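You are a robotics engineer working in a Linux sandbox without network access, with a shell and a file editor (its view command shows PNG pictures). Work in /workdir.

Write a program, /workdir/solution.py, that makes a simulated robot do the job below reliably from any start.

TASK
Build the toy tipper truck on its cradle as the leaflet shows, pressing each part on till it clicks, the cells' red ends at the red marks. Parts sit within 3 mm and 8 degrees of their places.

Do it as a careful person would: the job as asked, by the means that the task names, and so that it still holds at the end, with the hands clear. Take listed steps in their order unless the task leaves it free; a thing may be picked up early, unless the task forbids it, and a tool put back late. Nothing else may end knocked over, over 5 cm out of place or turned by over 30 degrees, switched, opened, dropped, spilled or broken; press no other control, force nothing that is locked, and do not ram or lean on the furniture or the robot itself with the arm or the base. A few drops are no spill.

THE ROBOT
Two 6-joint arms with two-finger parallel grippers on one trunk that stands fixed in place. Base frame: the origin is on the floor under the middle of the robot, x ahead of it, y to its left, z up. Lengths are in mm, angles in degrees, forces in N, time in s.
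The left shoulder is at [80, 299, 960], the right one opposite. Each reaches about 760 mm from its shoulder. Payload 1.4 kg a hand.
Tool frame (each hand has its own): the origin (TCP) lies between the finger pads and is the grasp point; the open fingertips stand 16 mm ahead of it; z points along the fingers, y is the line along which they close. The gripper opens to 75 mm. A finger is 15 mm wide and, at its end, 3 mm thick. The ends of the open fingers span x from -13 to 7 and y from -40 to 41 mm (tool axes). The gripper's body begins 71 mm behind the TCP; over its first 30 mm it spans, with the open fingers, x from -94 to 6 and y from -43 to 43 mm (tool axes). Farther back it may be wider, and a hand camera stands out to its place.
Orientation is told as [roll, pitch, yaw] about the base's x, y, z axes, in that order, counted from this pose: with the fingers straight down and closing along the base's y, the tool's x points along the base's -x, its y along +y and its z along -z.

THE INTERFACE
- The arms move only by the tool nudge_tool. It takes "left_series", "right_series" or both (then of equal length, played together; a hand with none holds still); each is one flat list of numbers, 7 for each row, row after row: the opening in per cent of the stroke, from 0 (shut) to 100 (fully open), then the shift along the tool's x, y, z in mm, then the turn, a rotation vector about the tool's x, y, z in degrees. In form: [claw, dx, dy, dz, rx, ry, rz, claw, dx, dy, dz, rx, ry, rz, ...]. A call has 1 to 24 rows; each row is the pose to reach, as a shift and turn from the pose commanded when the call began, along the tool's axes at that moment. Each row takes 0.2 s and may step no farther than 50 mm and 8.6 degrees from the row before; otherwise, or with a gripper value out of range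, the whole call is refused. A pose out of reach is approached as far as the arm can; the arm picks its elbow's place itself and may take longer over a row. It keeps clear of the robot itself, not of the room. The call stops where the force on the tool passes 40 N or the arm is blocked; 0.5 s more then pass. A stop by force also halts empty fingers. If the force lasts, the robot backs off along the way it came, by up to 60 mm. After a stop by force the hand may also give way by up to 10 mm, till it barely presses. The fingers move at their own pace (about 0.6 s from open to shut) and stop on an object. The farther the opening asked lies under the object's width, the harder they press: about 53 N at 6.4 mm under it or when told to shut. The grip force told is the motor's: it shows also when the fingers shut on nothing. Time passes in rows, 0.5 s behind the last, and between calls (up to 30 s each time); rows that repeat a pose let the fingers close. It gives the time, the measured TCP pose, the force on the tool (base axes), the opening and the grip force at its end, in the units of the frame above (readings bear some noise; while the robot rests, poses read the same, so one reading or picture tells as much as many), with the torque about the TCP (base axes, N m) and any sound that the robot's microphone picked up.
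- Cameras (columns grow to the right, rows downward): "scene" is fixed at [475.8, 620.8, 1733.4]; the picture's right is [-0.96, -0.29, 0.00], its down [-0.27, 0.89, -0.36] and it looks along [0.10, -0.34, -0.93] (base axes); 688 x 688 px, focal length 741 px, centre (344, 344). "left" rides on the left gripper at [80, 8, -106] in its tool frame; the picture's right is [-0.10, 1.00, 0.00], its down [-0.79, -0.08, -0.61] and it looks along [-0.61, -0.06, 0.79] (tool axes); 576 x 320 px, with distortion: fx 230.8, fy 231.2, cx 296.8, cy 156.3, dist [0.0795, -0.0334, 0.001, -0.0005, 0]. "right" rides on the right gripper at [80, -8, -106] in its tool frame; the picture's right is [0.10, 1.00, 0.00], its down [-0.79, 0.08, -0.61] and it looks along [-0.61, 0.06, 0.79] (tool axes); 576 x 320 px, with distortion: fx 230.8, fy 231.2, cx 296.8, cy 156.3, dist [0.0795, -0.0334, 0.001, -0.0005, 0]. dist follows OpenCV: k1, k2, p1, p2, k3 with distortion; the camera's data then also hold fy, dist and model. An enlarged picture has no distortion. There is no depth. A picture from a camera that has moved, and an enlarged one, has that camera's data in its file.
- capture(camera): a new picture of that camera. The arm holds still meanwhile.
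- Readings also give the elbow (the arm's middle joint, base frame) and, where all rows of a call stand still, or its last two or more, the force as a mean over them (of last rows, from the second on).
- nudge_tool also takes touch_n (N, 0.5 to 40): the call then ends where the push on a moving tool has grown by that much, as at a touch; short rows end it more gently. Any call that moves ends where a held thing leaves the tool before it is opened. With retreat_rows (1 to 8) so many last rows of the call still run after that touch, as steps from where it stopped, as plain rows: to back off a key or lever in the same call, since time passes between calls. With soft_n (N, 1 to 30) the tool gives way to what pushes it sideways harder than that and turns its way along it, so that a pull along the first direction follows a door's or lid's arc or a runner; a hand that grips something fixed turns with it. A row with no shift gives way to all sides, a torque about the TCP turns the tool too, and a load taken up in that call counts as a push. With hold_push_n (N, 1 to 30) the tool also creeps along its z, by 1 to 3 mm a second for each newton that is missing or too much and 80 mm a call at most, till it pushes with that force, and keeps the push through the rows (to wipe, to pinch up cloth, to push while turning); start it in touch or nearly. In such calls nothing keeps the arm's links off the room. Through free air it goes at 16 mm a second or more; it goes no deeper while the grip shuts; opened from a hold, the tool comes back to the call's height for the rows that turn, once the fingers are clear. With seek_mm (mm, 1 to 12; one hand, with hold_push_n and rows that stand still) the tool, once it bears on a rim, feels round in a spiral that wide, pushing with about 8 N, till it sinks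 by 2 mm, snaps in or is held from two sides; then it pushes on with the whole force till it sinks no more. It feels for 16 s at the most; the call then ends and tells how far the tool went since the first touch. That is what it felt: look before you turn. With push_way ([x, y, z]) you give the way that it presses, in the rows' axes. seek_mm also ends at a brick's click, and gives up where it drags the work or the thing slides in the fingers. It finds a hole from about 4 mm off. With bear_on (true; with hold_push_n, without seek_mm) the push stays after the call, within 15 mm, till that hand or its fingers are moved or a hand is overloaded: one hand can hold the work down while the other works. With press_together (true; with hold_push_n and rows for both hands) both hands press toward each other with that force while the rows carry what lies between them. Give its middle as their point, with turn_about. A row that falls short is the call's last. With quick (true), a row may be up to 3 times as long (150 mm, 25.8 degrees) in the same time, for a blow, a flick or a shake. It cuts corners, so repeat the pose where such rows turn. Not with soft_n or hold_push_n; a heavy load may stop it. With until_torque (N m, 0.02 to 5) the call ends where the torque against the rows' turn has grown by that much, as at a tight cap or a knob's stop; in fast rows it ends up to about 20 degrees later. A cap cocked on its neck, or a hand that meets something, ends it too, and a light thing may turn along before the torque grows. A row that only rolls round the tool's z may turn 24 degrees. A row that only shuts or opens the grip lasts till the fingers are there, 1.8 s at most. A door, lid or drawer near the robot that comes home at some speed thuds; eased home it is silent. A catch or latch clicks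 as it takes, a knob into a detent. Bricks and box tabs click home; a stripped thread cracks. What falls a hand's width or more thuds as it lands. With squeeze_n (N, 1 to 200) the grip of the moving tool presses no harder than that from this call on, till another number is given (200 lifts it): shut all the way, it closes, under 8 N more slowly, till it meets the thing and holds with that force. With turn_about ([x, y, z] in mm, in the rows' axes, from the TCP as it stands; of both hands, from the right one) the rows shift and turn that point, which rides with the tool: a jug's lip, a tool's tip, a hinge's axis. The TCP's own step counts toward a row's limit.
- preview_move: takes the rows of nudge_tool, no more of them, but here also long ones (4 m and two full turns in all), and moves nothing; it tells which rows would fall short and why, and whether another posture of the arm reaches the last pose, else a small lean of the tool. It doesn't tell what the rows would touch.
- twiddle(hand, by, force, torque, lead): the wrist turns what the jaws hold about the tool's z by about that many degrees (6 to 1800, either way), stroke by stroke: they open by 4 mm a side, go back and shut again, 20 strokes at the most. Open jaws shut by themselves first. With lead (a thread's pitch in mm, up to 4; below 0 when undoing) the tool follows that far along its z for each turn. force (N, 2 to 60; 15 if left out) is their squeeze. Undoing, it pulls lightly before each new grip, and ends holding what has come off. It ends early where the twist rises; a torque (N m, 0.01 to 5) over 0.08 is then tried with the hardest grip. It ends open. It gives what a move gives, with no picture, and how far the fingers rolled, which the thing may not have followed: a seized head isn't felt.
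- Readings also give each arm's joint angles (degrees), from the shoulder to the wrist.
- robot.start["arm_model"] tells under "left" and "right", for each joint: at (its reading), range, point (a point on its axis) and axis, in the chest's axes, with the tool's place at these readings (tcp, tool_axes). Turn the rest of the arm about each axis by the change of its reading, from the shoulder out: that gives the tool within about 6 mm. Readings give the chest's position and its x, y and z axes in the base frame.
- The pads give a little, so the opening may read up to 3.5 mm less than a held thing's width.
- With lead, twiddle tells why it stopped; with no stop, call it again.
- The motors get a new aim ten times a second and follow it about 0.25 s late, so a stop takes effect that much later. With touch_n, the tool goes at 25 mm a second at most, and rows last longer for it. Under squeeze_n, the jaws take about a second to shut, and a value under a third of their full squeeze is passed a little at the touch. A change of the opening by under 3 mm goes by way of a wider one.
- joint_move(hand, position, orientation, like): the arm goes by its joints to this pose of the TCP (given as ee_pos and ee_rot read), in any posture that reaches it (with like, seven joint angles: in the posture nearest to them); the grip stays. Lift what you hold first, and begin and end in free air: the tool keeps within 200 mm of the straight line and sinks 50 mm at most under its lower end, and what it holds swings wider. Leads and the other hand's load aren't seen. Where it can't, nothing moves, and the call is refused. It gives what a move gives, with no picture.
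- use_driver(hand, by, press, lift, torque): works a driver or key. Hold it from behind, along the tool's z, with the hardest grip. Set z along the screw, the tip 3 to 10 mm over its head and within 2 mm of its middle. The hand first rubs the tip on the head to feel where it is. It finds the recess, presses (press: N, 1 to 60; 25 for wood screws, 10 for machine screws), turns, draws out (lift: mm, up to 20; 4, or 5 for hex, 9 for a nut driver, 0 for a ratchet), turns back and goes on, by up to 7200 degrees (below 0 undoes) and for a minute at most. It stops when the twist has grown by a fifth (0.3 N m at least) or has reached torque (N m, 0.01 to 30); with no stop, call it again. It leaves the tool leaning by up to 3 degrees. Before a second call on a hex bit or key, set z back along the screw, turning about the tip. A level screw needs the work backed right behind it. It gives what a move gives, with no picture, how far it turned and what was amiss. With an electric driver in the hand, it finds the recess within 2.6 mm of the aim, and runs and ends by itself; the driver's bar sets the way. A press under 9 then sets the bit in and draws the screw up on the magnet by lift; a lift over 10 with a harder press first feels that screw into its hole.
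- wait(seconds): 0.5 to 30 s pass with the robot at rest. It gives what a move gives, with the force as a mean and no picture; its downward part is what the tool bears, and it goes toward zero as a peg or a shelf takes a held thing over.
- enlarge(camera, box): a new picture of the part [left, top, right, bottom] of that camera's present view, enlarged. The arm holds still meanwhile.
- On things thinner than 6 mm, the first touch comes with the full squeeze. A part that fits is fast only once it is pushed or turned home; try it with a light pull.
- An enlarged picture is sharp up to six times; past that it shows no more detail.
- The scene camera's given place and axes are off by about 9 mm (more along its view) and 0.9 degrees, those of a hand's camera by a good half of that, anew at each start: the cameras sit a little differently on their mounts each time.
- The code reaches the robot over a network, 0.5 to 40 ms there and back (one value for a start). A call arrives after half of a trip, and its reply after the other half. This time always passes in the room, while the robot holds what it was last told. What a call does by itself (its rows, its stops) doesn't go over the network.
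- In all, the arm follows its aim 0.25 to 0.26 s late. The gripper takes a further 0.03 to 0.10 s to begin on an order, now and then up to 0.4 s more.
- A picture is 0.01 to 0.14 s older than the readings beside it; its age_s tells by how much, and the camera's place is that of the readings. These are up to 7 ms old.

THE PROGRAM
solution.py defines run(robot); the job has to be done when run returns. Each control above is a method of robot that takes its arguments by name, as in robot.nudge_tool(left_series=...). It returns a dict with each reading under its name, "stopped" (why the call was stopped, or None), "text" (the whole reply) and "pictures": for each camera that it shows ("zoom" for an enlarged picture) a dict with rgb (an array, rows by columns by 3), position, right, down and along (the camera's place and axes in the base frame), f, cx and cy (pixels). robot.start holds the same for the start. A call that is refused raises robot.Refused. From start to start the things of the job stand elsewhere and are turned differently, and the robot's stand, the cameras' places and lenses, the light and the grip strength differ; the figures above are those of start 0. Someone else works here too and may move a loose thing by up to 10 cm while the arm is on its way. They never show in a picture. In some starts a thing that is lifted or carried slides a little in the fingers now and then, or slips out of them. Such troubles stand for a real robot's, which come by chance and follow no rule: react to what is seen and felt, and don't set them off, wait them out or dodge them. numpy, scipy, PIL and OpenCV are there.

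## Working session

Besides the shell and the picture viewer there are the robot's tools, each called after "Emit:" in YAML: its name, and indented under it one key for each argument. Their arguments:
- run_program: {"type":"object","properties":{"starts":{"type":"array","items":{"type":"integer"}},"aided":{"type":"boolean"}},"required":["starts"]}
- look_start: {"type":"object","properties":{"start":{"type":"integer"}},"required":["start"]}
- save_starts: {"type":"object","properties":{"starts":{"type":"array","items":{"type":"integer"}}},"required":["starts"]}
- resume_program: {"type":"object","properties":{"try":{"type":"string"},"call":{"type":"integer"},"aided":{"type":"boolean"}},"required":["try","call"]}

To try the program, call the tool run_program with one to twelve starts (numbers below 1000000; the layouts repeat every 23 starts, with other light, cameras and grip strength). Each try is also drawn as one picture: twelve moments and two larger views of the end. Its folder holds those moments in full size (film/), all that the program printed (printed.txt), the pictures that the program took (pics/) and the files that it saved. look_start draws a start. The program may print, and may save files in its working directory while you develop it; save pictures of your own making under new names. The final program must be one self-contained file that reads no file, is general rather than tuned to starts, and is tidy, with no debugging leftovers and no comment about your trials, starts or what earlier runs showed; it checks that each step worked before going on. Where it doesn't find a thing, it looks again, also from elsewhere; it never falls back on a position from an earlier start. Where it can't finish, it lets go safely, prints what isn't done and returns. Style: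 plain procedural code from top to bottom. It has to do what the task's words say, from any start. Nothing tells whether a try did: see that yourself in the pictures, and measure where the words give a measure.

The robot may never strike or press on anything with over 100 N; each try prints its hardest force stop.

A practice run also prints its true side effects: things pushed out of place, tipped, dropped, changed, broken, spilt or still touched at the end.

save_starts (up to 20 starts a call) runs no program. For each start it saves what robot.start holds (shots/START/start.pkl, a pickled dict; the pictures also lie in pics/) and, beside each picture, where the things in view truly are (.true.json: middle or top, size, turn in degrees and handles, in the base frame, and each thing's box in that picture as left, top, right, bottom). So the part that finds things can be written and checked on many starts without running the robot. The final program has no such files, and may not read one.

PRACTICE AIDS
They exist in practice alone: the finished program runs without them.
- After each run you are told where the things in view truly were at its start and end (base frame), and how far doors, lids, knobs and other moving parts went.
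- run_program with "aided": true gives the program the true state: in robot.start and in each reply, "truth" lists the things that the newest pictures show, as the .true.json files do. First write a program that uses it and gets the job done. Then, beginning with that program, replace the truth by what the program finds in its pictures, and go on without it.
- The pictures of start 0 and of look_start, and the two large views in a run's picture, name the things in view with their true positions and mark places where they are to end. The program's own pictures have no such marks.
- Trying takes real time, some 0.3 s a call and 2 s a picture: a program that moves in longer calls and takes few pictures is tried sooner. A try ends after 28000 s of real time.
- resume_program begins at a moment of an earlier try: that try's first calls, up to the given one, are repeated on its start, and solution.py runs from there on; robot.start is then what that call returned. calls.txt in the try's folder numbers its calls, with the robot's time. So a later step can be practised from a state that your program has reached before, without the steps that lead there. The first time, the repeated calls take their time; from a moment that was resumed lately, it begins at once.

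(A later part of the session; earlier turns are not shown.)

```bash
cd /workdir; cat src/6_plan.py src/9_run.py
```

```text
# ---------------------------------------------------------------- keeping clear

FINGER_SKIN = np.vstack([skin(finger_solids(0)[:1], 3), skin(finger_solids(0)[1:2], 7), skin(carriage_solids(0)[:1], 14)])
BODY_SKIN = skin([BODY, box(-80, -10, -35, 35, -200, -120)], 16)
CAMERA_SKIN = skin([box(-13, 13, -13, 13, -27, 0)], 7)
TABLE = np.array([0, 0, 1, 0])
LEAFLET = np.array([0, -0.866, 0.5, 54])  # the plane that the leaflet leans behind


def hand_skin(job, width):
    finger = FINGER_SKIN + [0, width / 2, 0]
    return np.vstack([finger, finger * [1, -1, 1], BODY_SKIN, apply(job.eye, CAMERA_SKIN)])


def clearance(tools, points, things, most=20, planes=(TABLE, LEAFLET)):
    """For each tool pose, how far points that ride on the tool keep from table, leaflet and things."""
    least = np.full(len(tools), float(most))
    for plane in planes:
        local = plane @ tools
        least = np.minimum(least, (local[:, :3] @ points.T).min(1) + local[:, 3])
    for thing in things:
        form = KINDS[thing.name].form
        middle = (form.corners.min(0) + form.corners.max(0)) / 2
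        radius = length(form.corners - middle).max() + most
        poses = inv(thing.pose) @ tools
        centres = apply(inv(poses), [middle])[:, 0]
        pose, point = np.nonzero((centres ** 2).sum(1)[:, None] - 2 * centres @ points.T + (points ** 2).sum(1) < radius ** 2)
        local = np.einsum("nij,nj->ni", poses[pose, :3, :3], points[point]) + poses[pose, :3, 3]
        np.minimum.at(least, pose, distance(local, form, most))
    return least


def raised(job, joints, height):
    """Joint angles that have the tool higher, and leaning more if they must."""
    for lean in (0, 6, 12, 20, 30):
        tool = tool_pose(job, joints)
        axis = np.cross(tool[:3, 3] - apply(job.base, job.arm.points[0]), [0, 0, 1])
        goal = shift(*tool[:3, 3] + [0, 0, height]) @ from_six(np.r_[0, 0, 0, lean * axis / length(axis)]) @ shift(*-tool[:3, 3]) @ tool
        higher, room = reach(job, goal, joints)
        if room > 1:
            return higher
    return joints - [0, height / 9, 0, 0, 0, 0]


def travel(job, goal):
    """Go to joint angles, by as low a way as keeps the hand and what it holds clear of everything."""
    points = hand_skin(job, job.width)
    if job.held:
        points = np.vstack([points, apply(job.in_hand, KINDS[job.held.name].skin)])
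    heights = (0, 30, 60, 100, 150)
    ups, downs = ([raised(job, joints, h) if h else joints for h in heights] for joints in (job.joints, goal))
    ways = []
    for up, down in sorted(np.ndindex(5, 5), key=sum):
        corners = [job.joints, ups[up], downs[down], goal]
        legs = [np.linspace(a, b, int(length((b - a) * [10, 9, 7, 4, 4, 2]) / 18) + 2)[1:]
                for a, b in zip(corners, corners[1:]) if abs(a - b).max() > 0.01]
        tools = tool_pose(job, np.vstack([job.joints] + legs))
        clear = clearance(tools, points, others(job, job.held))
        wanted = np.minimum(16, np.minimum(*(clear[k] - 3 + 0.2 * length((tools - tools[k])[:, :3, 3]) for k in (0, -1))))
        ways.append(((clear - wanted).min(), legs))
        if ways[-1][0] >= 0:
            break
    for leg in max(ways, key=lambda way: way[0])[1]:
        follow(job, np.vstack([leg[1:-1:2], leg[-1]]))
    jump(job, job.joints)


def approach(job, goal, offset):
    """Travel to a tool pose shifted by an offset, or by as much of it as the arm reaches."""
    travel(job, line(job, shift(*offset) @ goal, goal, None, 2)[0])


def hover(job, goal):
    """Travel to a tool pose, or to one as much nearer to the shoulder as the elbow needs to stay well bent."""
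    toward = apply(job.base, job.arm.points[0]) - goal[:3, 3]
    goals = np.array([shift(*share * toward) @ goal for share in np.arange(0, 0.2, 0.01)])
    travel(job, joints_for(job, goals[reach(job, goals)[1].clip(max=10).argmax()]))


def hand_pose(anchor, azimuth, tilt, roll=0):
    """The tool pose that has the fingertips' lower corner at the anchor. The fingers lean from straight down
    by tilt toward the azimuth, and that plane is rolled about the azimuth's line."""
    return shift(*anchor) @ turn(z=azimuth) @ turn(x=roll) @ turn(y=180 - tilt) @ shift(-6.5, 0, -16)


def grips(name, far=False):
    """Ways to hold a kind of thing: the tool's poses in its frame, the widths between the pads and demerits.
    With far, also those that reach farthest and serve only to fetch it nearer."""
    def ways(width, anchors, azimuths, tilts, best, twist=0, roll=0, demerit=0.0):
        return [(turn(z=azimuth) @ hand_pose((-back, side, height), twist, tilt, roll), width,
                 demerit + abs(tilt - best) / 25 + (twist + roll) / 20 + k / 5)
                for k, (back, side, height) in enumerate(anchors) for azimuth in azimuths for tilt in tilts]

    if name == "chassis":
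        found = (ways(54, [(50, 0, 8)], [180], range(10, 55, 4), 24)
                 + ways(54, [(10, 0, 6)], [0], range(0, 49, 4), 20, demerit=1))
    elif name == "axle":
        found = ways(30, [(6, 0, 8.5)], [0, 180], range(20, 53, 4), 28)
    elif name == "gearbox":
        found = (ways(26, [(-1, 0, 12.5), (3, 0, 12.5)], [180], range(0, 57, 4), 36)
                 + ways(26, [(6, 0, 12.5)], [0], range(0, 49, 4), 20))
    elif name == "cell":
        found = ways(14, [(5, 0, -3.5)], [0, 180], range(-12, 49, 4), 24)
    elif name == "cover":
        found = ways(54, [(6, 0, 9)], [0, 180], range(10, 59, 4), 30)
    elif name == "wheel":
        found = (ways(44, [(4, 0, -5), (0, 0, -5), (-3, 0, -5)], [90, -90], range(16, 57, 4), 30)
                 + ways(44, [(-5.5, 0, -5), (-8, 0, -5)], [90, -90], range(40, 57, 4), 40, demerit=0.6))
    elif name == "cab":
        found = (ways(52, [(4, 0, 30)], [180, 0], range(10, 67, 4), 34)
                 + ways(52, [(16, 0, 30)], [180], range(50, 67, 2), 34))
    elif name == "bed":
        found = ways(58, [(0, 0, 14), (20, 0, 16), (40, 0, 22)], [180], range(10, 63, 4), 34)
        found += far * ways(3, [(39, 27.5, 33)], [180], range(40, 69, 2), 40, demerit=1)
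        for twist in far * (0, 12, 24):
            found += ways(3, [(6, -59.5, 33)], [90], range(40, 69, 2), 40, twist=twist, demerit=1)
    else:
        found = ways(16, [(3, 0, 4)], range(-45, 46, 15), range(12, 53, 4), 28)
        for roll, back, height in far * ((0, 3, 6), (0, 0, 7.5), (12, 0, 7.5), (18, 0, 7.5), (24, 0, 7.5), (29, 0, 8)):
            found += ways(16, [(back, 0, height)], [-0.8 * roll], np.arange(50, 59, 0.5), 28, roll=roll, demerit=1 - back / 5)
    return [np.array(column) for column in zip(*found)]


def grips_all_round(name, pose):
    """Ways to hold a thing that lies anyhow, told as by grips: from all sides that have the fingers point down."""
    spins = range(-60, 91, 30) if on_end(name, pose) else [0]
    found = []
    for axis, width, place in HANDLES[name]:
        for spin, sense, depth in product(spins, (0, 180), (5, 1) if name in AXES else (5, 1, -3.5)):
            handle = spun(name, spin) @ shift(*place) @ turn(z=sense + 90 * (axis == 0))
            ways = (handle @ turn(y=angle) @ shift(z=depth - 16) for angle in range(0, 360, 3))
            found += [(way, width, (5 - depth) / 6 + abs(spin) / 200) for way in ways
                      if -0.68 < -(pose @ way)[2, 0] < 0.82 and (pose @ way)[2, 2] < -0.56]
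    return [np.array(column) for column in zip(*found)]


def squared(grip):
    """A grip as it is once the pads have turned flat faces square to themselves."""
    pad, across = apply(grip, [3, 0, 10]), grip[:3, 1]
    return shift(*pad) @ from_six(np.r_[0, 0, 0, np.degrees(np.cross(across, across.round()))]) @ shift(*-pad) @ grip


def rate(job, thing, tools, widths, spare, way=DOWN, force=0):
    """A mark in mm for how well the hand can hold a thing at these tool poses, having come along a way."""
    joints, room = reach(job, tools)
    for k in np.flatnonzero(room > 0) if force else ():
        pushing = joints[k] + push_lead(job, joints[k], force * way)
        room[k] = min(room[k], (pushing - job.arm.limits[0]).min(), (job.arm.limits[1] - pushing).min())
    before, room_before = reach(job, shift(*-18 * way) @ tools, joints)
    elbow = np.minimum(joints, before)[:, 2]  # a nearly straight arm moves coarsely
    marks = np.min([room, room_before + 3, (elbow - 21) / 8], 0).clip(max=8)
    for width in set(widths):
        points = hand_skin(job, min(width + spare, STROKE))
        for back in (0, 14):
            some = np.flatnonzero((widths == width) & (marks > -4))
            clear = clearance(shift(*-back * way) @ tools[some], points, others(job, thing), 8)
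            marks[some] = np.minimum(marks[some], clear)
    return marks


def merit(*marks):
    """One figure for several marks: the least counts most, and little is gained past 3 mm."""
    return np.minimum(np.min(np.broadcast_arrays(*marks), 0), 3) + 0.05 * sum(marks)


def seat_pose(seat, offset=np.eye(4)):
    """Where a part is to be; an offset is taken about its origin, along the axes of what it sits on."""
    return seat.on.pose @ shift(*seat.place) @ offset @ seat.turned


def rate_seats(job, thing, seats, poses, widths):
    """A mark for each seat and each grip."""
    return np.array([rate(job, thing, seat_pose(seat) @ poses, widths, 3, seat.way, seat.most) for seat in seats])


def table_room(job, tools, widths):
    """How far the hand keeps from the table at tool poses."""
    return clearance(tools, hand_skin(job, min(widths.max() + 12, STROKE)), [], 8, [TABLE])


def resting_places(job, thing, lie):
    """Free places to set a thing down in a lie, and their demerits: spots on the table where parts lay,
    and the holders of its kind."""
    known = [other for other in job.things if other.name in PARTS and other.home is not None]
    spots = [middle_of(new_thing(other.name, other.home))[:2] for other in known if not KINDS[other.name].rest]
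    spots.sort(key=lambda spot: length(spot - apply(job.base, job.arm.points[0])[:2]))
    places = [shift(*spot) @ turn(z=angle) @ lying(thing.name, lie) for spot in spots[:4] for angle in range(0, 360, 12)]
    held = KINDS[thing.name].rest and lie == UPRIGHT
    holders = [other.home @ turn(z=angle) for other in known if held and other.name == thing.name for angle in (0, 180)]
    demerits = np.r_[np.full(len(places), 2.0 * bool(held)), np.zeros(len(holders))]
    places = np.array(places + holders)
    obstacles = [other for other in others(job, thing) if other.name != "holder"]
    free = clearance(places, KINDS[thing.name].skin, obstacles, 12, [LEAFLET])
    return places[free >= free.max() - 3], demerits[free >= free.max() - 3]


def onward(job, thing, seats, lie):
    """The grips that take a thing on from a lie, as grips tells them, and marks for them where they lead:
    at a seat, or on the table in a better lie."""
    if lie == UPRIGHT:
        poses, widths, demerits = grips(thing.name)
        return poses, widths, demerits, rate_seats(job, thing, seats, poses, widths).max(0)
    poses, widths, demerits = grips_all_round(thing.name, lying(thing.name, lie))
    marks = np.max([table_room(job, lying(thing.name, better) @ poses, widths)
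                    for better in better_lies(thing.name, lie)], 0)
    return poses, widths, demerits, np.minimum(marks, table_room(job, lying(thing.name, lie) @ poses, widths))


def staging(job, thing, seats, lie, poses, widths):
    """For each of these grips, the merit and the pose of the best place to set the thing down in a lie,
    from where it can be taken on."""
    next_poses, next_widths, demerits, marks = onward(job, thing, seats, lie)
    places, drawbacks = resting_places(job, thing, lie)
    again = np.max([merit(rate(job, thing, places @ next_poses[k], next_widths[[k] * len(places)], 12), marks[k])
                    - demerits[k] for k in np.argsort(demerits - merit(marks))[:4]], 0) - drawbacks
    places, again = (values[np.argsort(-again)[:480 // len(poses)]] for values in (places, again))
    merits = np.array([again + merit(rate(job, thing, places @ pose, np.full(len(places), width), 12))
                       for pose, width in zip(poses, widths)])
    return merits.max(1), places[merits.argmax(1)]


def out_of_reach(job, thing):
    """Whether it is the beacon, standing so far off that only the fingertips get to it."""
    far = length((thing.pose[:3, 3] - apply(job.base, job.arm.points[0]))[:2]) > 640
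    return far and thing.name == "beacon" and lie_of(thing) == UPRIGHT


def choose_grip(job, thing, seats):
    """The best grip for a thing where it lies, and its width. Unless it serves at a seat, also the lie
    in which it is to set the thing down first."""
    lie = lie_of(thing)
    if lie == UPRIGHT:
        poses, widths, demerits, seated = onward(job, thing, seats, lie)
        here = rate(job, thing, thing.pose @ poses, widths, 8)
        direct = merit(here, seated) - demerits
        best = direct.argmax()
        good = thing.taken or direct[best] > (merit(8, seated) - demerits).max() - 2
        if good and min(here[best], seated[best]) > 0.5:
            return poses[best], widths[best], None
        poses, widths, demerits = grips(thing.name, far=True)
        here = rate(job, thing, thing.pose @ poses, widths, 8)
        if out_of_reach(job, thing) and here.max() > -2:
            return poses[(merit(here) - demerits).argmax()], widths[0], lie
    if lie != UPRIGHT or (here.max() < 0.5 and thing.taken):
        poses, widths, demerits = grips_all_round(thing.name, thing.pose)
        here = rate(job, None, thing.pose @ poses, widths, 8)
    for aim in better_lies(thing.name, lie) + [lie]:
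        marks = np.minimum(here, table_room(job, lying(thing.name, aim) @ poses, widths))
        if marks.max() > (-2 if aim == lie else 1):
            some = np.flatnonzero(marks > min(marks.max() - 0.7, 3))
            some = some[np.argsort(demerits[some], kind="stable")][:48]
            some = some[::len(some) // 12 + 1]
            later = staging(job, thing, seats, aim, poses[some], widths[some])[0]
            best = some[(merit(here[some]) - 0.5 * demerits[some] + later).argmax()]
            if aim == lie or later.max() > 1.5:
                return poses[best], widths[best], aim
    raise Trouble(f"the hand can't get at the {thing.name}")


# ---------------------------------------------------------------- the job


def make_job(robot):
    """All that is known of the arm, the cameras and the things, as it stands at the start."""
    job = SimpleNamespace(robot=robot, arm=make_arm(robot.start, "left"), base=np.eye(4), errors=np.zeros(18),
                          doubt=np.zeros((18, 18)), opening=STROKE, held=None, clicked=False,
                          balance=dict(scene=1, left=1), things=[new_thing(name) for name in ["cradle"] + PARTS])
    take_readings(job, robot.start)
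    job.command = job.joints
    job.eye = inv(tool_pose(job)) @ make_view(robot.start["pictures"]["left"]).pose
    return job


def get_ready(job):
    """Take the hands out of the scene camera's way, find the things, and learn the hand's errors."""
    job.robot.joint_move(hand="right", position=[260, -250, 1020], orientation=[0, 0, 0],
                         like=job.robot.start["right_joint angles"])
    jump(job, solve(job.arm, ASIDE_OF_TABLE, job.joints)[0])
    find_cradle(job)
    spot_lost(job, "scene")
    for tilt in (40, 30, 50):
        hover(job, hand_pose((20, -10, 150), 90, tilt))
        if calibrate_eye(job):
            break
    find_hand(job)
    if any(thing.lost for thing in job.things):
        survey(job)
    job.things += [new_thing("holder", shift(*thing.pose[:2, 3])) for thing in others(job) if KINDS[thing.name].rest]


def build_truck(job):
    for name in PARTS:
        loose = [thing for thing in job.things if thing.name == name and not thing.fitted]
        if loose:
            mount(job, min(loose, key=lambda thing: np.inf if thing.lost else thing.pose[:2, 3] @ [0.1, 1]))


def leave(job):
    """Put down what the hand still holds, and take the hand away."""
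    if job.held:
        seats = seats_for(job, job.held)
        recover(job, seats)
        if job.held:
            set_down(job, seats, lie_of(job.held))
    if truck(job):
        step_aside(job)


def run(robot):
    job = make_job(robot)
    for steps in ((get_ready, build_truck), (leave,)):
        try:
            for step in steps:
                step(job)
        except (Trouble, robot.Refused) as trouble:
            print(trouble)
    left = [thing.name for thing in job.things if thing.name in PARTS and not thing.fitted]
    print("Not fitted: " + ", ".join(left) if left else "The truck is built.")
```

```bash
cd /workdir; cat src/8_job.py
```

```text
# ---------------------------------------------------------------- handling the parts

TRIES = 48
FORCES = (3, 6, 10, 14, 19)
ASIDE = np.array([(0, 0), (1.2, 0), (-1.2, 0), (0, 1.2), (0, -1.2), (2.5, 0), (-2.5, 0)])


def seat(on, place, depth, angle=0, spin=0, way=DOWN, tight=0, most=19, entry=((np.eye(4), (0, 0, 0)),)):
    """depth: how far the part goes in along its way; tight: how much of that it goes only when pressed;
    most: the greatest force; entry: the offsets from the seat that the part passes, and the forces there."""
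    return SimpleNamespace(on=on, place=place, depth=depth, turned=turn(y=spin, z=angle), way=np.array(way, float),
                           tight=tight, most=most, entry=entry)


def seats_for(job, thing):
    """The free seats for a part, as the leaflet shows them. A wheel keeps to the side that it stood ready for."""
    name, on = thing.name, {part.name: part for part in truck(job)}
    chassis = on.get("chassis")
    low_end_first = [(shift(-3, 0, 4) @ turn(y=8), (0, 0, -1)), (shift(1, 0, 3) @ turn(y=8), (2, 0, -2)),
                     (shift(1, 0, 3) @ turn(y=8), (5, 0, -2)), (np.eye(4), (4, 0, -3))]
    seats = dict(
        chassis=[seat(on["cradle"], (0, 0, 40), 7, most=6)],
        axle=[seat(chassis, (60, 0, 3), 10, angle, entry=[(shift(0.7), (0, 0, 0))]) for angle in (0, 180)],
        gearbox=[seat(chassis, (-62, 0, 3), 10)],
        cell=[seat(chassis, (10.5, y, 16), 7, angle, entry=low_end_first) for y, angle in ((-10.6, 0), (10.6, 180))],
        cover=[seat(chassis, (10.5, 0, 7), 10, angle, entry=[(shift(0.7), (0, 0, 0))]) for angle in (0, 180)],
        wheel=[seat(chassis, (x, 37 * side, 10), 10, 90 + 90 * side, spin, (0, -side, 0), tight=8, most=14)
               for x in (60, -62) for side, spin in ((-1, 0), (1, 0), (1, -7), (1, -14))],
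        cab=[seat(chassis, (66, 0, 18), 7)],
        bed=[seat(chassis, (-30, 0, 28), 7)],
        beacon=[seat(on.get("cab"), (-5, 0, 50), 6, 125)])[name]
    seats = [s for s in seats if all(length((seat_pose(s) - t.pose)[:3, 3]) > 5 for t in truck(job) if t.name == name)]
    return [s for s in seats if name == "wheel" and thing.taken and s.way @ thing.home[:3, 1] > 0] or seats


def seat_under(thing, seats):
    """The seat that a part lies in, but for the last push."""
    for seat in seats:
        off = gap(seat_pose(seat), thing.pose)
        if thing.name in AXES:
            axis = AXES[thing.name]
            off[3:] = np.degrees(seat_pose(seat)[:3, axis] - thing.pose[:3, axis])
        along, angle = (2, 2.5) if thing.name == "chassis" else (max(seat.tight, 4.5), 9)
        if length(np.cross(off[:3], seat.way)) < 2.5 and abs(off[:3] @ seat.way) < along and length(off[3:]) < angle:
            return seat
    return None


def find(job, thing):
    """The pose at which the hand's camera sees a loose thing. In the robot's plans the thing keeps its height,
    which is known better than the hand's. For what the truck hides, the scene camera's word is taken."""
    view = look(job, corners([thing], 14))
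    lean = min(0.8 + 0.5 * np.degrees(length(turn(*lie_of(thing))[2, :3] - thing.pose[2, :3])), 4)
    yaw = 4 * (not on_end(thing.name, thing.pose))
    result = locate(job, view, thing, (6, 6, 2.5, lean, lean, yaw), shift(*middle_of(thing)))
    if result.share * min(result.count / 50, 1) < (0.25 if thing.name in ("chassis", "gearbox") else 0.33):
        if thing.sought and locate_hand(job, look(job, corners(truck(job)))):
            return thing.pose
        thing.lost = True
        raise Trouble(f"the {thing.name} isn't where it was")
    seen = right_way_round(view, result.pose) if thing.name == "wheel" else result.pose
    thing.pose = shift(z=middle_of(thing)[2] - apply(seen, KINDS[thing.name].middle)[2]) @ seen
    return seen


def opening_for(job, thing, tool, width, spare):
    """An opening that is wider than a thing by so much, or by less where the fingers have no room."""
    while spare > 6 and clearance(tool[None], hand_skin(job, width + spare), others(job, thing))[0] < 1.5:
        spare -= 2
    return min(width + spare, STROKE)


def grasp(job, thing, grip, width, squeeze):
    """Close the fingers on a thing. Gives False where it lies so far off that the grip has to be chosen anew."""
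    planned = thing.pose @ grip
    height = corners([thing])[:, 2].max() - apply(planned, [6.5, 0, 16])[2]
    jaws(job, opening_for(job, thing, planned, width, 16))
    travel(job, raised(job, joints_for(job, planned), height + 22))
    goal = find(job, thing) @ grip
    if abs(gap(goal, planned)).max() > 12:
        return False
    follow(job, line(job, shift(z=height + 14) @ goal, goal, job.joints, 6)[:1])
    allowed = 1.6 if thing.name == "beacon" else 2.6
    for _ in range(4):
        settle(job, goal, DOWN, 0.6 * allowed, 0.6 * allowed)
        planned, goal = goal, find(job, thing) @ grip
        if abs(gap(goal, planned)).max() > 12:
            raise Trouble(f"the {thing.name} was moved")
        if length(gap(goal, tool_pose(job))[:3]) < allowed:
            break
    jaws(job, 0, squeeze_n=squeeze)
    thing.sought = False
    if not width - 4 < job.width < width + 3 or job.width < 0.6:
        raise Trouble(f"the fingers didn't close on the {thing.name}")
    if not thing.taken and length((thing.pose - thing.home)[:3, 3]) < 12:
        thing.home = thing.pose.copy()
    off = from_six(to_six(inv(tool_pose(job)) @ goal) * [1, 0, 1, 0, 1, 0])
    job.in_hand = off @ inv(grip if thing.name in AXES else squared(grip))
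    job.held, job.held_width, thing.taken = thing, job.width, True
    return True


def look_at_held(job):
    job.held.pose = tool_pose(job) @ job.in_hand
    locate_held(job, look(job, corners([job.held], 8)))


def let_go(job, spare):
    """Ease off, open the fingers by up to so much, and lift the hand away."""
    opening = opening_for(job, job.held, tool_pose(job), job.width, spare)
    send(job, [job.joints])
    job.held = None
    jaws(job, opening)
    follow(job, [raised(job, job.joints, height) for height in (10, 20, 30, 40)])


def press(job, goal, lead, force):
    joints = joints_for(job, goal, job.joints)
    send(job, [joints + lead + push_lead(job, joints, np.array(force, float))], touching=True)


def go_in(job, start, goal, lead):
    send(job, line(job, start, goal, job.joints, 4) + lead, touching=True)


def set_down(job, seats, lie):
    """Put the held thing down in a lie, at a free place from which it can be taken on."""
    thing = job.held
    place = staging(job, thing, seats, lie, *present_grip(job))[1][0]
    approach(job, place @ inv(job.in_hand), -27 * DOWN)
    with suppress(Trouble):
        look_at_held(job)
    goal = place @ inv(job.in_hand)
    lead = settle(job, shift(z=9) @ goal, DOWN, 1.2, 3.5)
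    go_in(job, shift(z=9) @ goal, goal, lead)
    press(job, goal, lead, 2 * DOWN)
    thing.pose = place.copy()
    let_go(job, 14)


def draw_near(job):
    """Slide the held thing over the table toward the arm."""
    toward = (apply(job.base, job.arm.points[0]) - job.held.pose[:3, 3]) * [1, 1, 0]
    step = shift(*50 * toward / length(toward))
    job.held.pose = step @ job.held.pose
    glide(job, shift(z=1.5) @ step @ tool_pose(job))
    let_go(job, 14)


def lift(job):
    """Lift the held thing. One that lies on the table is first drawn out from under what overhangs it."""
    points = np.vstack([hand_skin(job, job.width), apply(job.in_hand, KINDS[job.held.name].skin)])
    way = np.array([shift(z=height) for height in range(1, 48, 3)]) @ tool_pose(job)

    def room(step):
        return clearance(step @ way, points, others(job, job.held), 3, [LEAFLET]).min() - 0.03 * length(step[:3, 3])

    if corners([job.held])[:, 2].min() < 3 and room(shift()) < 2:
        steps = [shift(*far * turn(z=angle)[:3, 0]) for far in (5, 10, 16, 24) for angle in range(0, 360, 45)]
        glide(job, max([shift()] + steps, key=room) @ way[1])
    follow(job, [raised(job, job.joints, 25)])


def take(job, thing, seats):
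    """Pick a loose thing up. Gives the lie to set it down in, where it can't go to a seat in this grip."""
    grip, width, lie = choose_grip(job, thing, seats)
    by_the_tips = lie and out_of_reach(job, thing)
    on_its_rod = thing.name == "wheel" and seat_under(thing, seats)
    if grasp(job, thing, grip, width, 6 if by_the_tips else 15 if lie and thing.name == "beacon" else 50):
        if by_the_tips:
            draw_near(job)
        elif not on_its_rod:
            lift(job)
            with suppress(Trouble):
                look_at_held(job)
    return None if on_its_rod else lie


def present_grip(job):
    return inv(job.in_hand)[None], np.array([job.held_width])


def offer(job, seat, aside):
    """Bring the held part to just before its seat, by eye. Gives that tool pose and the lead that met it."""
    def before(distance):
        return shift(*aside - seat.way * (seat.depth + distance)) @ seat_pose(seat, seat.entry[0][0]) @ inv(job.in_hand)

    if length(gap(before(5), tool_pose(job))[:3]) > 16:
        approach(job, before(5), -7 * seat.way - 9 * DOWN)
        locate_truck(job, look(job, corners(truck(job))))
    lead = None
    for allowed in (0, 1.1, 1.4, 1.8, 99):
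        near = corners([job.held], 8)
        view = look(job, np.vstack([near, apply(seat_pose(seat) @ inv(job.held.pose), near)]))
        locate_held(job, view)
        locate_truck(job, view)
        if rate_seats(job, job.held, [seat], *present_grip(job))[0, 0] < -1.5:
            raise Trouble(f"the {job.held.name} lies badly in the fingers")
        miss = gap(before(5), tool_pose(job))
        if length(np.cross(miss[:3], seat.way)) < allowed and length(miss[3:]) < 2 * allowed:
            break
        lead = settle(job, before(5), seat.way, 0.8, 3.5)
    return before(5), lead


def insert(job, seat, misses):
    """Put the held part in its seat. After misses it aims a little aside, mostly along the line of sight,
    where the eye judges worst. Gives the tool pose at which the part is home, and the lead of the commands."""
    sight = (seat_pose(seat) @ inv(job.in_hand) @ job.eye - seat_pose(seat))[:3, 3]
    across = np.cross(sight, seat.way) / length(np.cross(sight, seat.way))
    aside = ASIDE[misses] @ np.array([np.cross(seat.way, across), across])
    start, lead = offer(job, seat, aside)
    goals = [shift(*aside) @ seat_pose(seat, offset) @ inv(job.in_hand) for offset, _ in seat.entry]
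    go_in(job, start, shift(*-seat.tight * seat.way) @ goals[0], lead)
    for goal, (_, force) in zip(goals, seat.entry):
        if any(force):
            press(job, goal, lead, force)
    return goals[-1], lead


def press_home(job, seat, goal, lead):
    """Press the held part on, harder and harder, till it clicks or proves to bear on something else.
    The hand is kept from creeping up, which would lift the truck."""
    lower = 0
    for force in FORCES:
        miss = gap(goal, tool_pose(job))[:3]
        left = miss @ seat.way
        if job.clicked or force > seat.most or (force > 6 and left > (2.5 if seat.tight else seat.depth + 1)):
            break
        lower += 0.7 * min(miss[2], 0) * bool(seat.tight)
        press(job, shift(*[0, 0, lower] - seat.way * max(left - 1.5, 0)) @ goal, lead, force * (seat.way + 0.1 * DOWN))


def how_far_out(job, seat):
    """How far the held part, as the picture shows it, stands off its seat."""
    view, hand = look(job, corners([job.held], 25)), shift(*tool_pose(job)[:3, 3])
    locate_held(job, view)
    seen = fit([(joined(truck(job)), block(job, view, truck(job)))], np.eye(4), (4, 4, 4, 1.2, 1.2, 1.2), hand)
    return length((job.held.pose - seen.pose @ seat_pose(seat))[:3, 3])


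def withdraw(job, seat):
    glide(job, shift(*-seat.way * (seat.depth + 10)) @ seat_pose(seat) @ inv(job.in_hand))


def put_in(job, seat, misses):
    """Try once to seat the held part. It stays in the hand if it has missed."""
    thing = job.held
    if seat.tight and seat_under(thing, [seat]):
        press_home(job, seat, shift(*seat.depth * seat.way) @ tool_pose(job), np.zeros(6))
    else:
        press_home(job, seat, *insert(job, seat, misses))
    if not job.clicked and how_far_out(job, seat) > (6 if seat.tight else 3):
        return withdraw(job, seat)
    thing.pose = seat_pose(seat)
    let_go(job, 10)
    if not job.clicked:
        review(job, thing)


def poke(job, thing):
    """Press on the top of a part that lies in its seat, with the shut fingertips."""
    place = apply(thing.pose, dict(cab=(-15, 0, 50), bed=(0, 0, 9.4)).get(thing.name, (0, 0, KINDS[thing.name].high[2])))
    tools = np.array([hand_pose(place, azimuth, tilt) for azimuth in range(90, 181, 30) for tilt in range(20, 60, 10)])
    marks = rate(job, None, shift(z=4) @ tools, np.zeros(len(tools)), 0, DOWN, 19)
    goal = tools[(marks - 3 * length(tools[:, :2, 2])).argmax()]
    jaws(job, 0)
    approach(job, goal, -24 * DOWN)
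    lead = settle(job, shift(z=7) @ goal, DOWN, 1.5, 3.5)
    go_in(job, shift(z=7) @ goal, goal, lead)
    for force in FORCES:
        if not job.clicked:
            press(job, goal, lead, force * DOWN)
    let_go(job, 0)
    if not job.clicked:
        review(job, thing)


def review(job, thing):
    """See how a part lies that was let go on the truck."""
    jaws(job, STROKE)
    locate_truck(job, look(job, corners(truck(job) + [thing])))
    result = locate(job, look(job, corners([thing], 15)), thing, freedom(thing.name, 3, 3))
    thing.pose, thing.lost = result.pose, result.share < 0.25


def recover(job, seats):
    """After trouble: free the hand and lift it, and trust less in what is known of it."""
    job.doubt[:6, :6] += 0.2 ** 2 * np.eye(6)
    if job.clicked or not job.held:
        job.held, job.opening = None, min(job.width + 10, STROKE)
        send(job, [job.joints])
    for seat in seats:
        if job.held and length((seat_pose(seat) - tool_pose(job) @ job.in_hand)[:3, 3]) < seat.depth + 2:
            with suppress(Trouble):
                withdraw(job, seat)
    follow(job, [raised(job, job.joints, height) for height in (15, 30, 45)])
    jump(job, job.joints)


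def mount(job, thing):
    """Fit one part to the truck: step by step as it lies, with as many tries as it takes, within reason."""
    note_table(job, thing)
    job.clicked, lie, misses, troubles, troubled, poked = False, None, 0, 0, False, False
    for _ in range(TRIES):
        seats = seats_for(job, thing)
        try:
            if troubled or (job.clicked and job.held):
                troubled = False
                recover(job, seats)
            elif job.clicked:
                seat = min(seats, key=lambda seat: length((seat_pose(seat) - thing.pose)[:3, 3]))
                thing.pose, thing.lost, thing.fitted = seat_pose(seat), False, True
            elif thing.lost:
                seek(job, thing, seats)
                if thing.lost:
                    break
            elif job.held:
                marks = rate_seats(job, thing, seats, *present_grip(job))[:, 0]
                if lie or marks.max() < -1.5 or misses >= len(ASIDE) or troubles > 2:
                    set_down(job, seats, lie or UPRIGHT)
                else:
                    put_in(job, seat_under(thing, seats) or seats[marks.argmax()], misses)
                    misses += 1
            elif seat_under(thing, seats) and thing.name == "chassis":
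                thing.fitted = True
            elif seat_under(thing, seats) and thing.name != "wheel" and not poked:
                poked = True
                poke(job, thing)
            else:
                misses, troubles, poked = 0, 0, False
                lie = take(job, thing, seats)
        except (Trouble, job.robot.Refused) as trouble:
            print(f"{thing.name}: {trouble}")
            troubles, troubled = troubles + 1, True
        if thing.fitted:
            return
    raise Trouble(f"the {thing.name} can't be {'found' if thing.lost else 'fitted'}")
```

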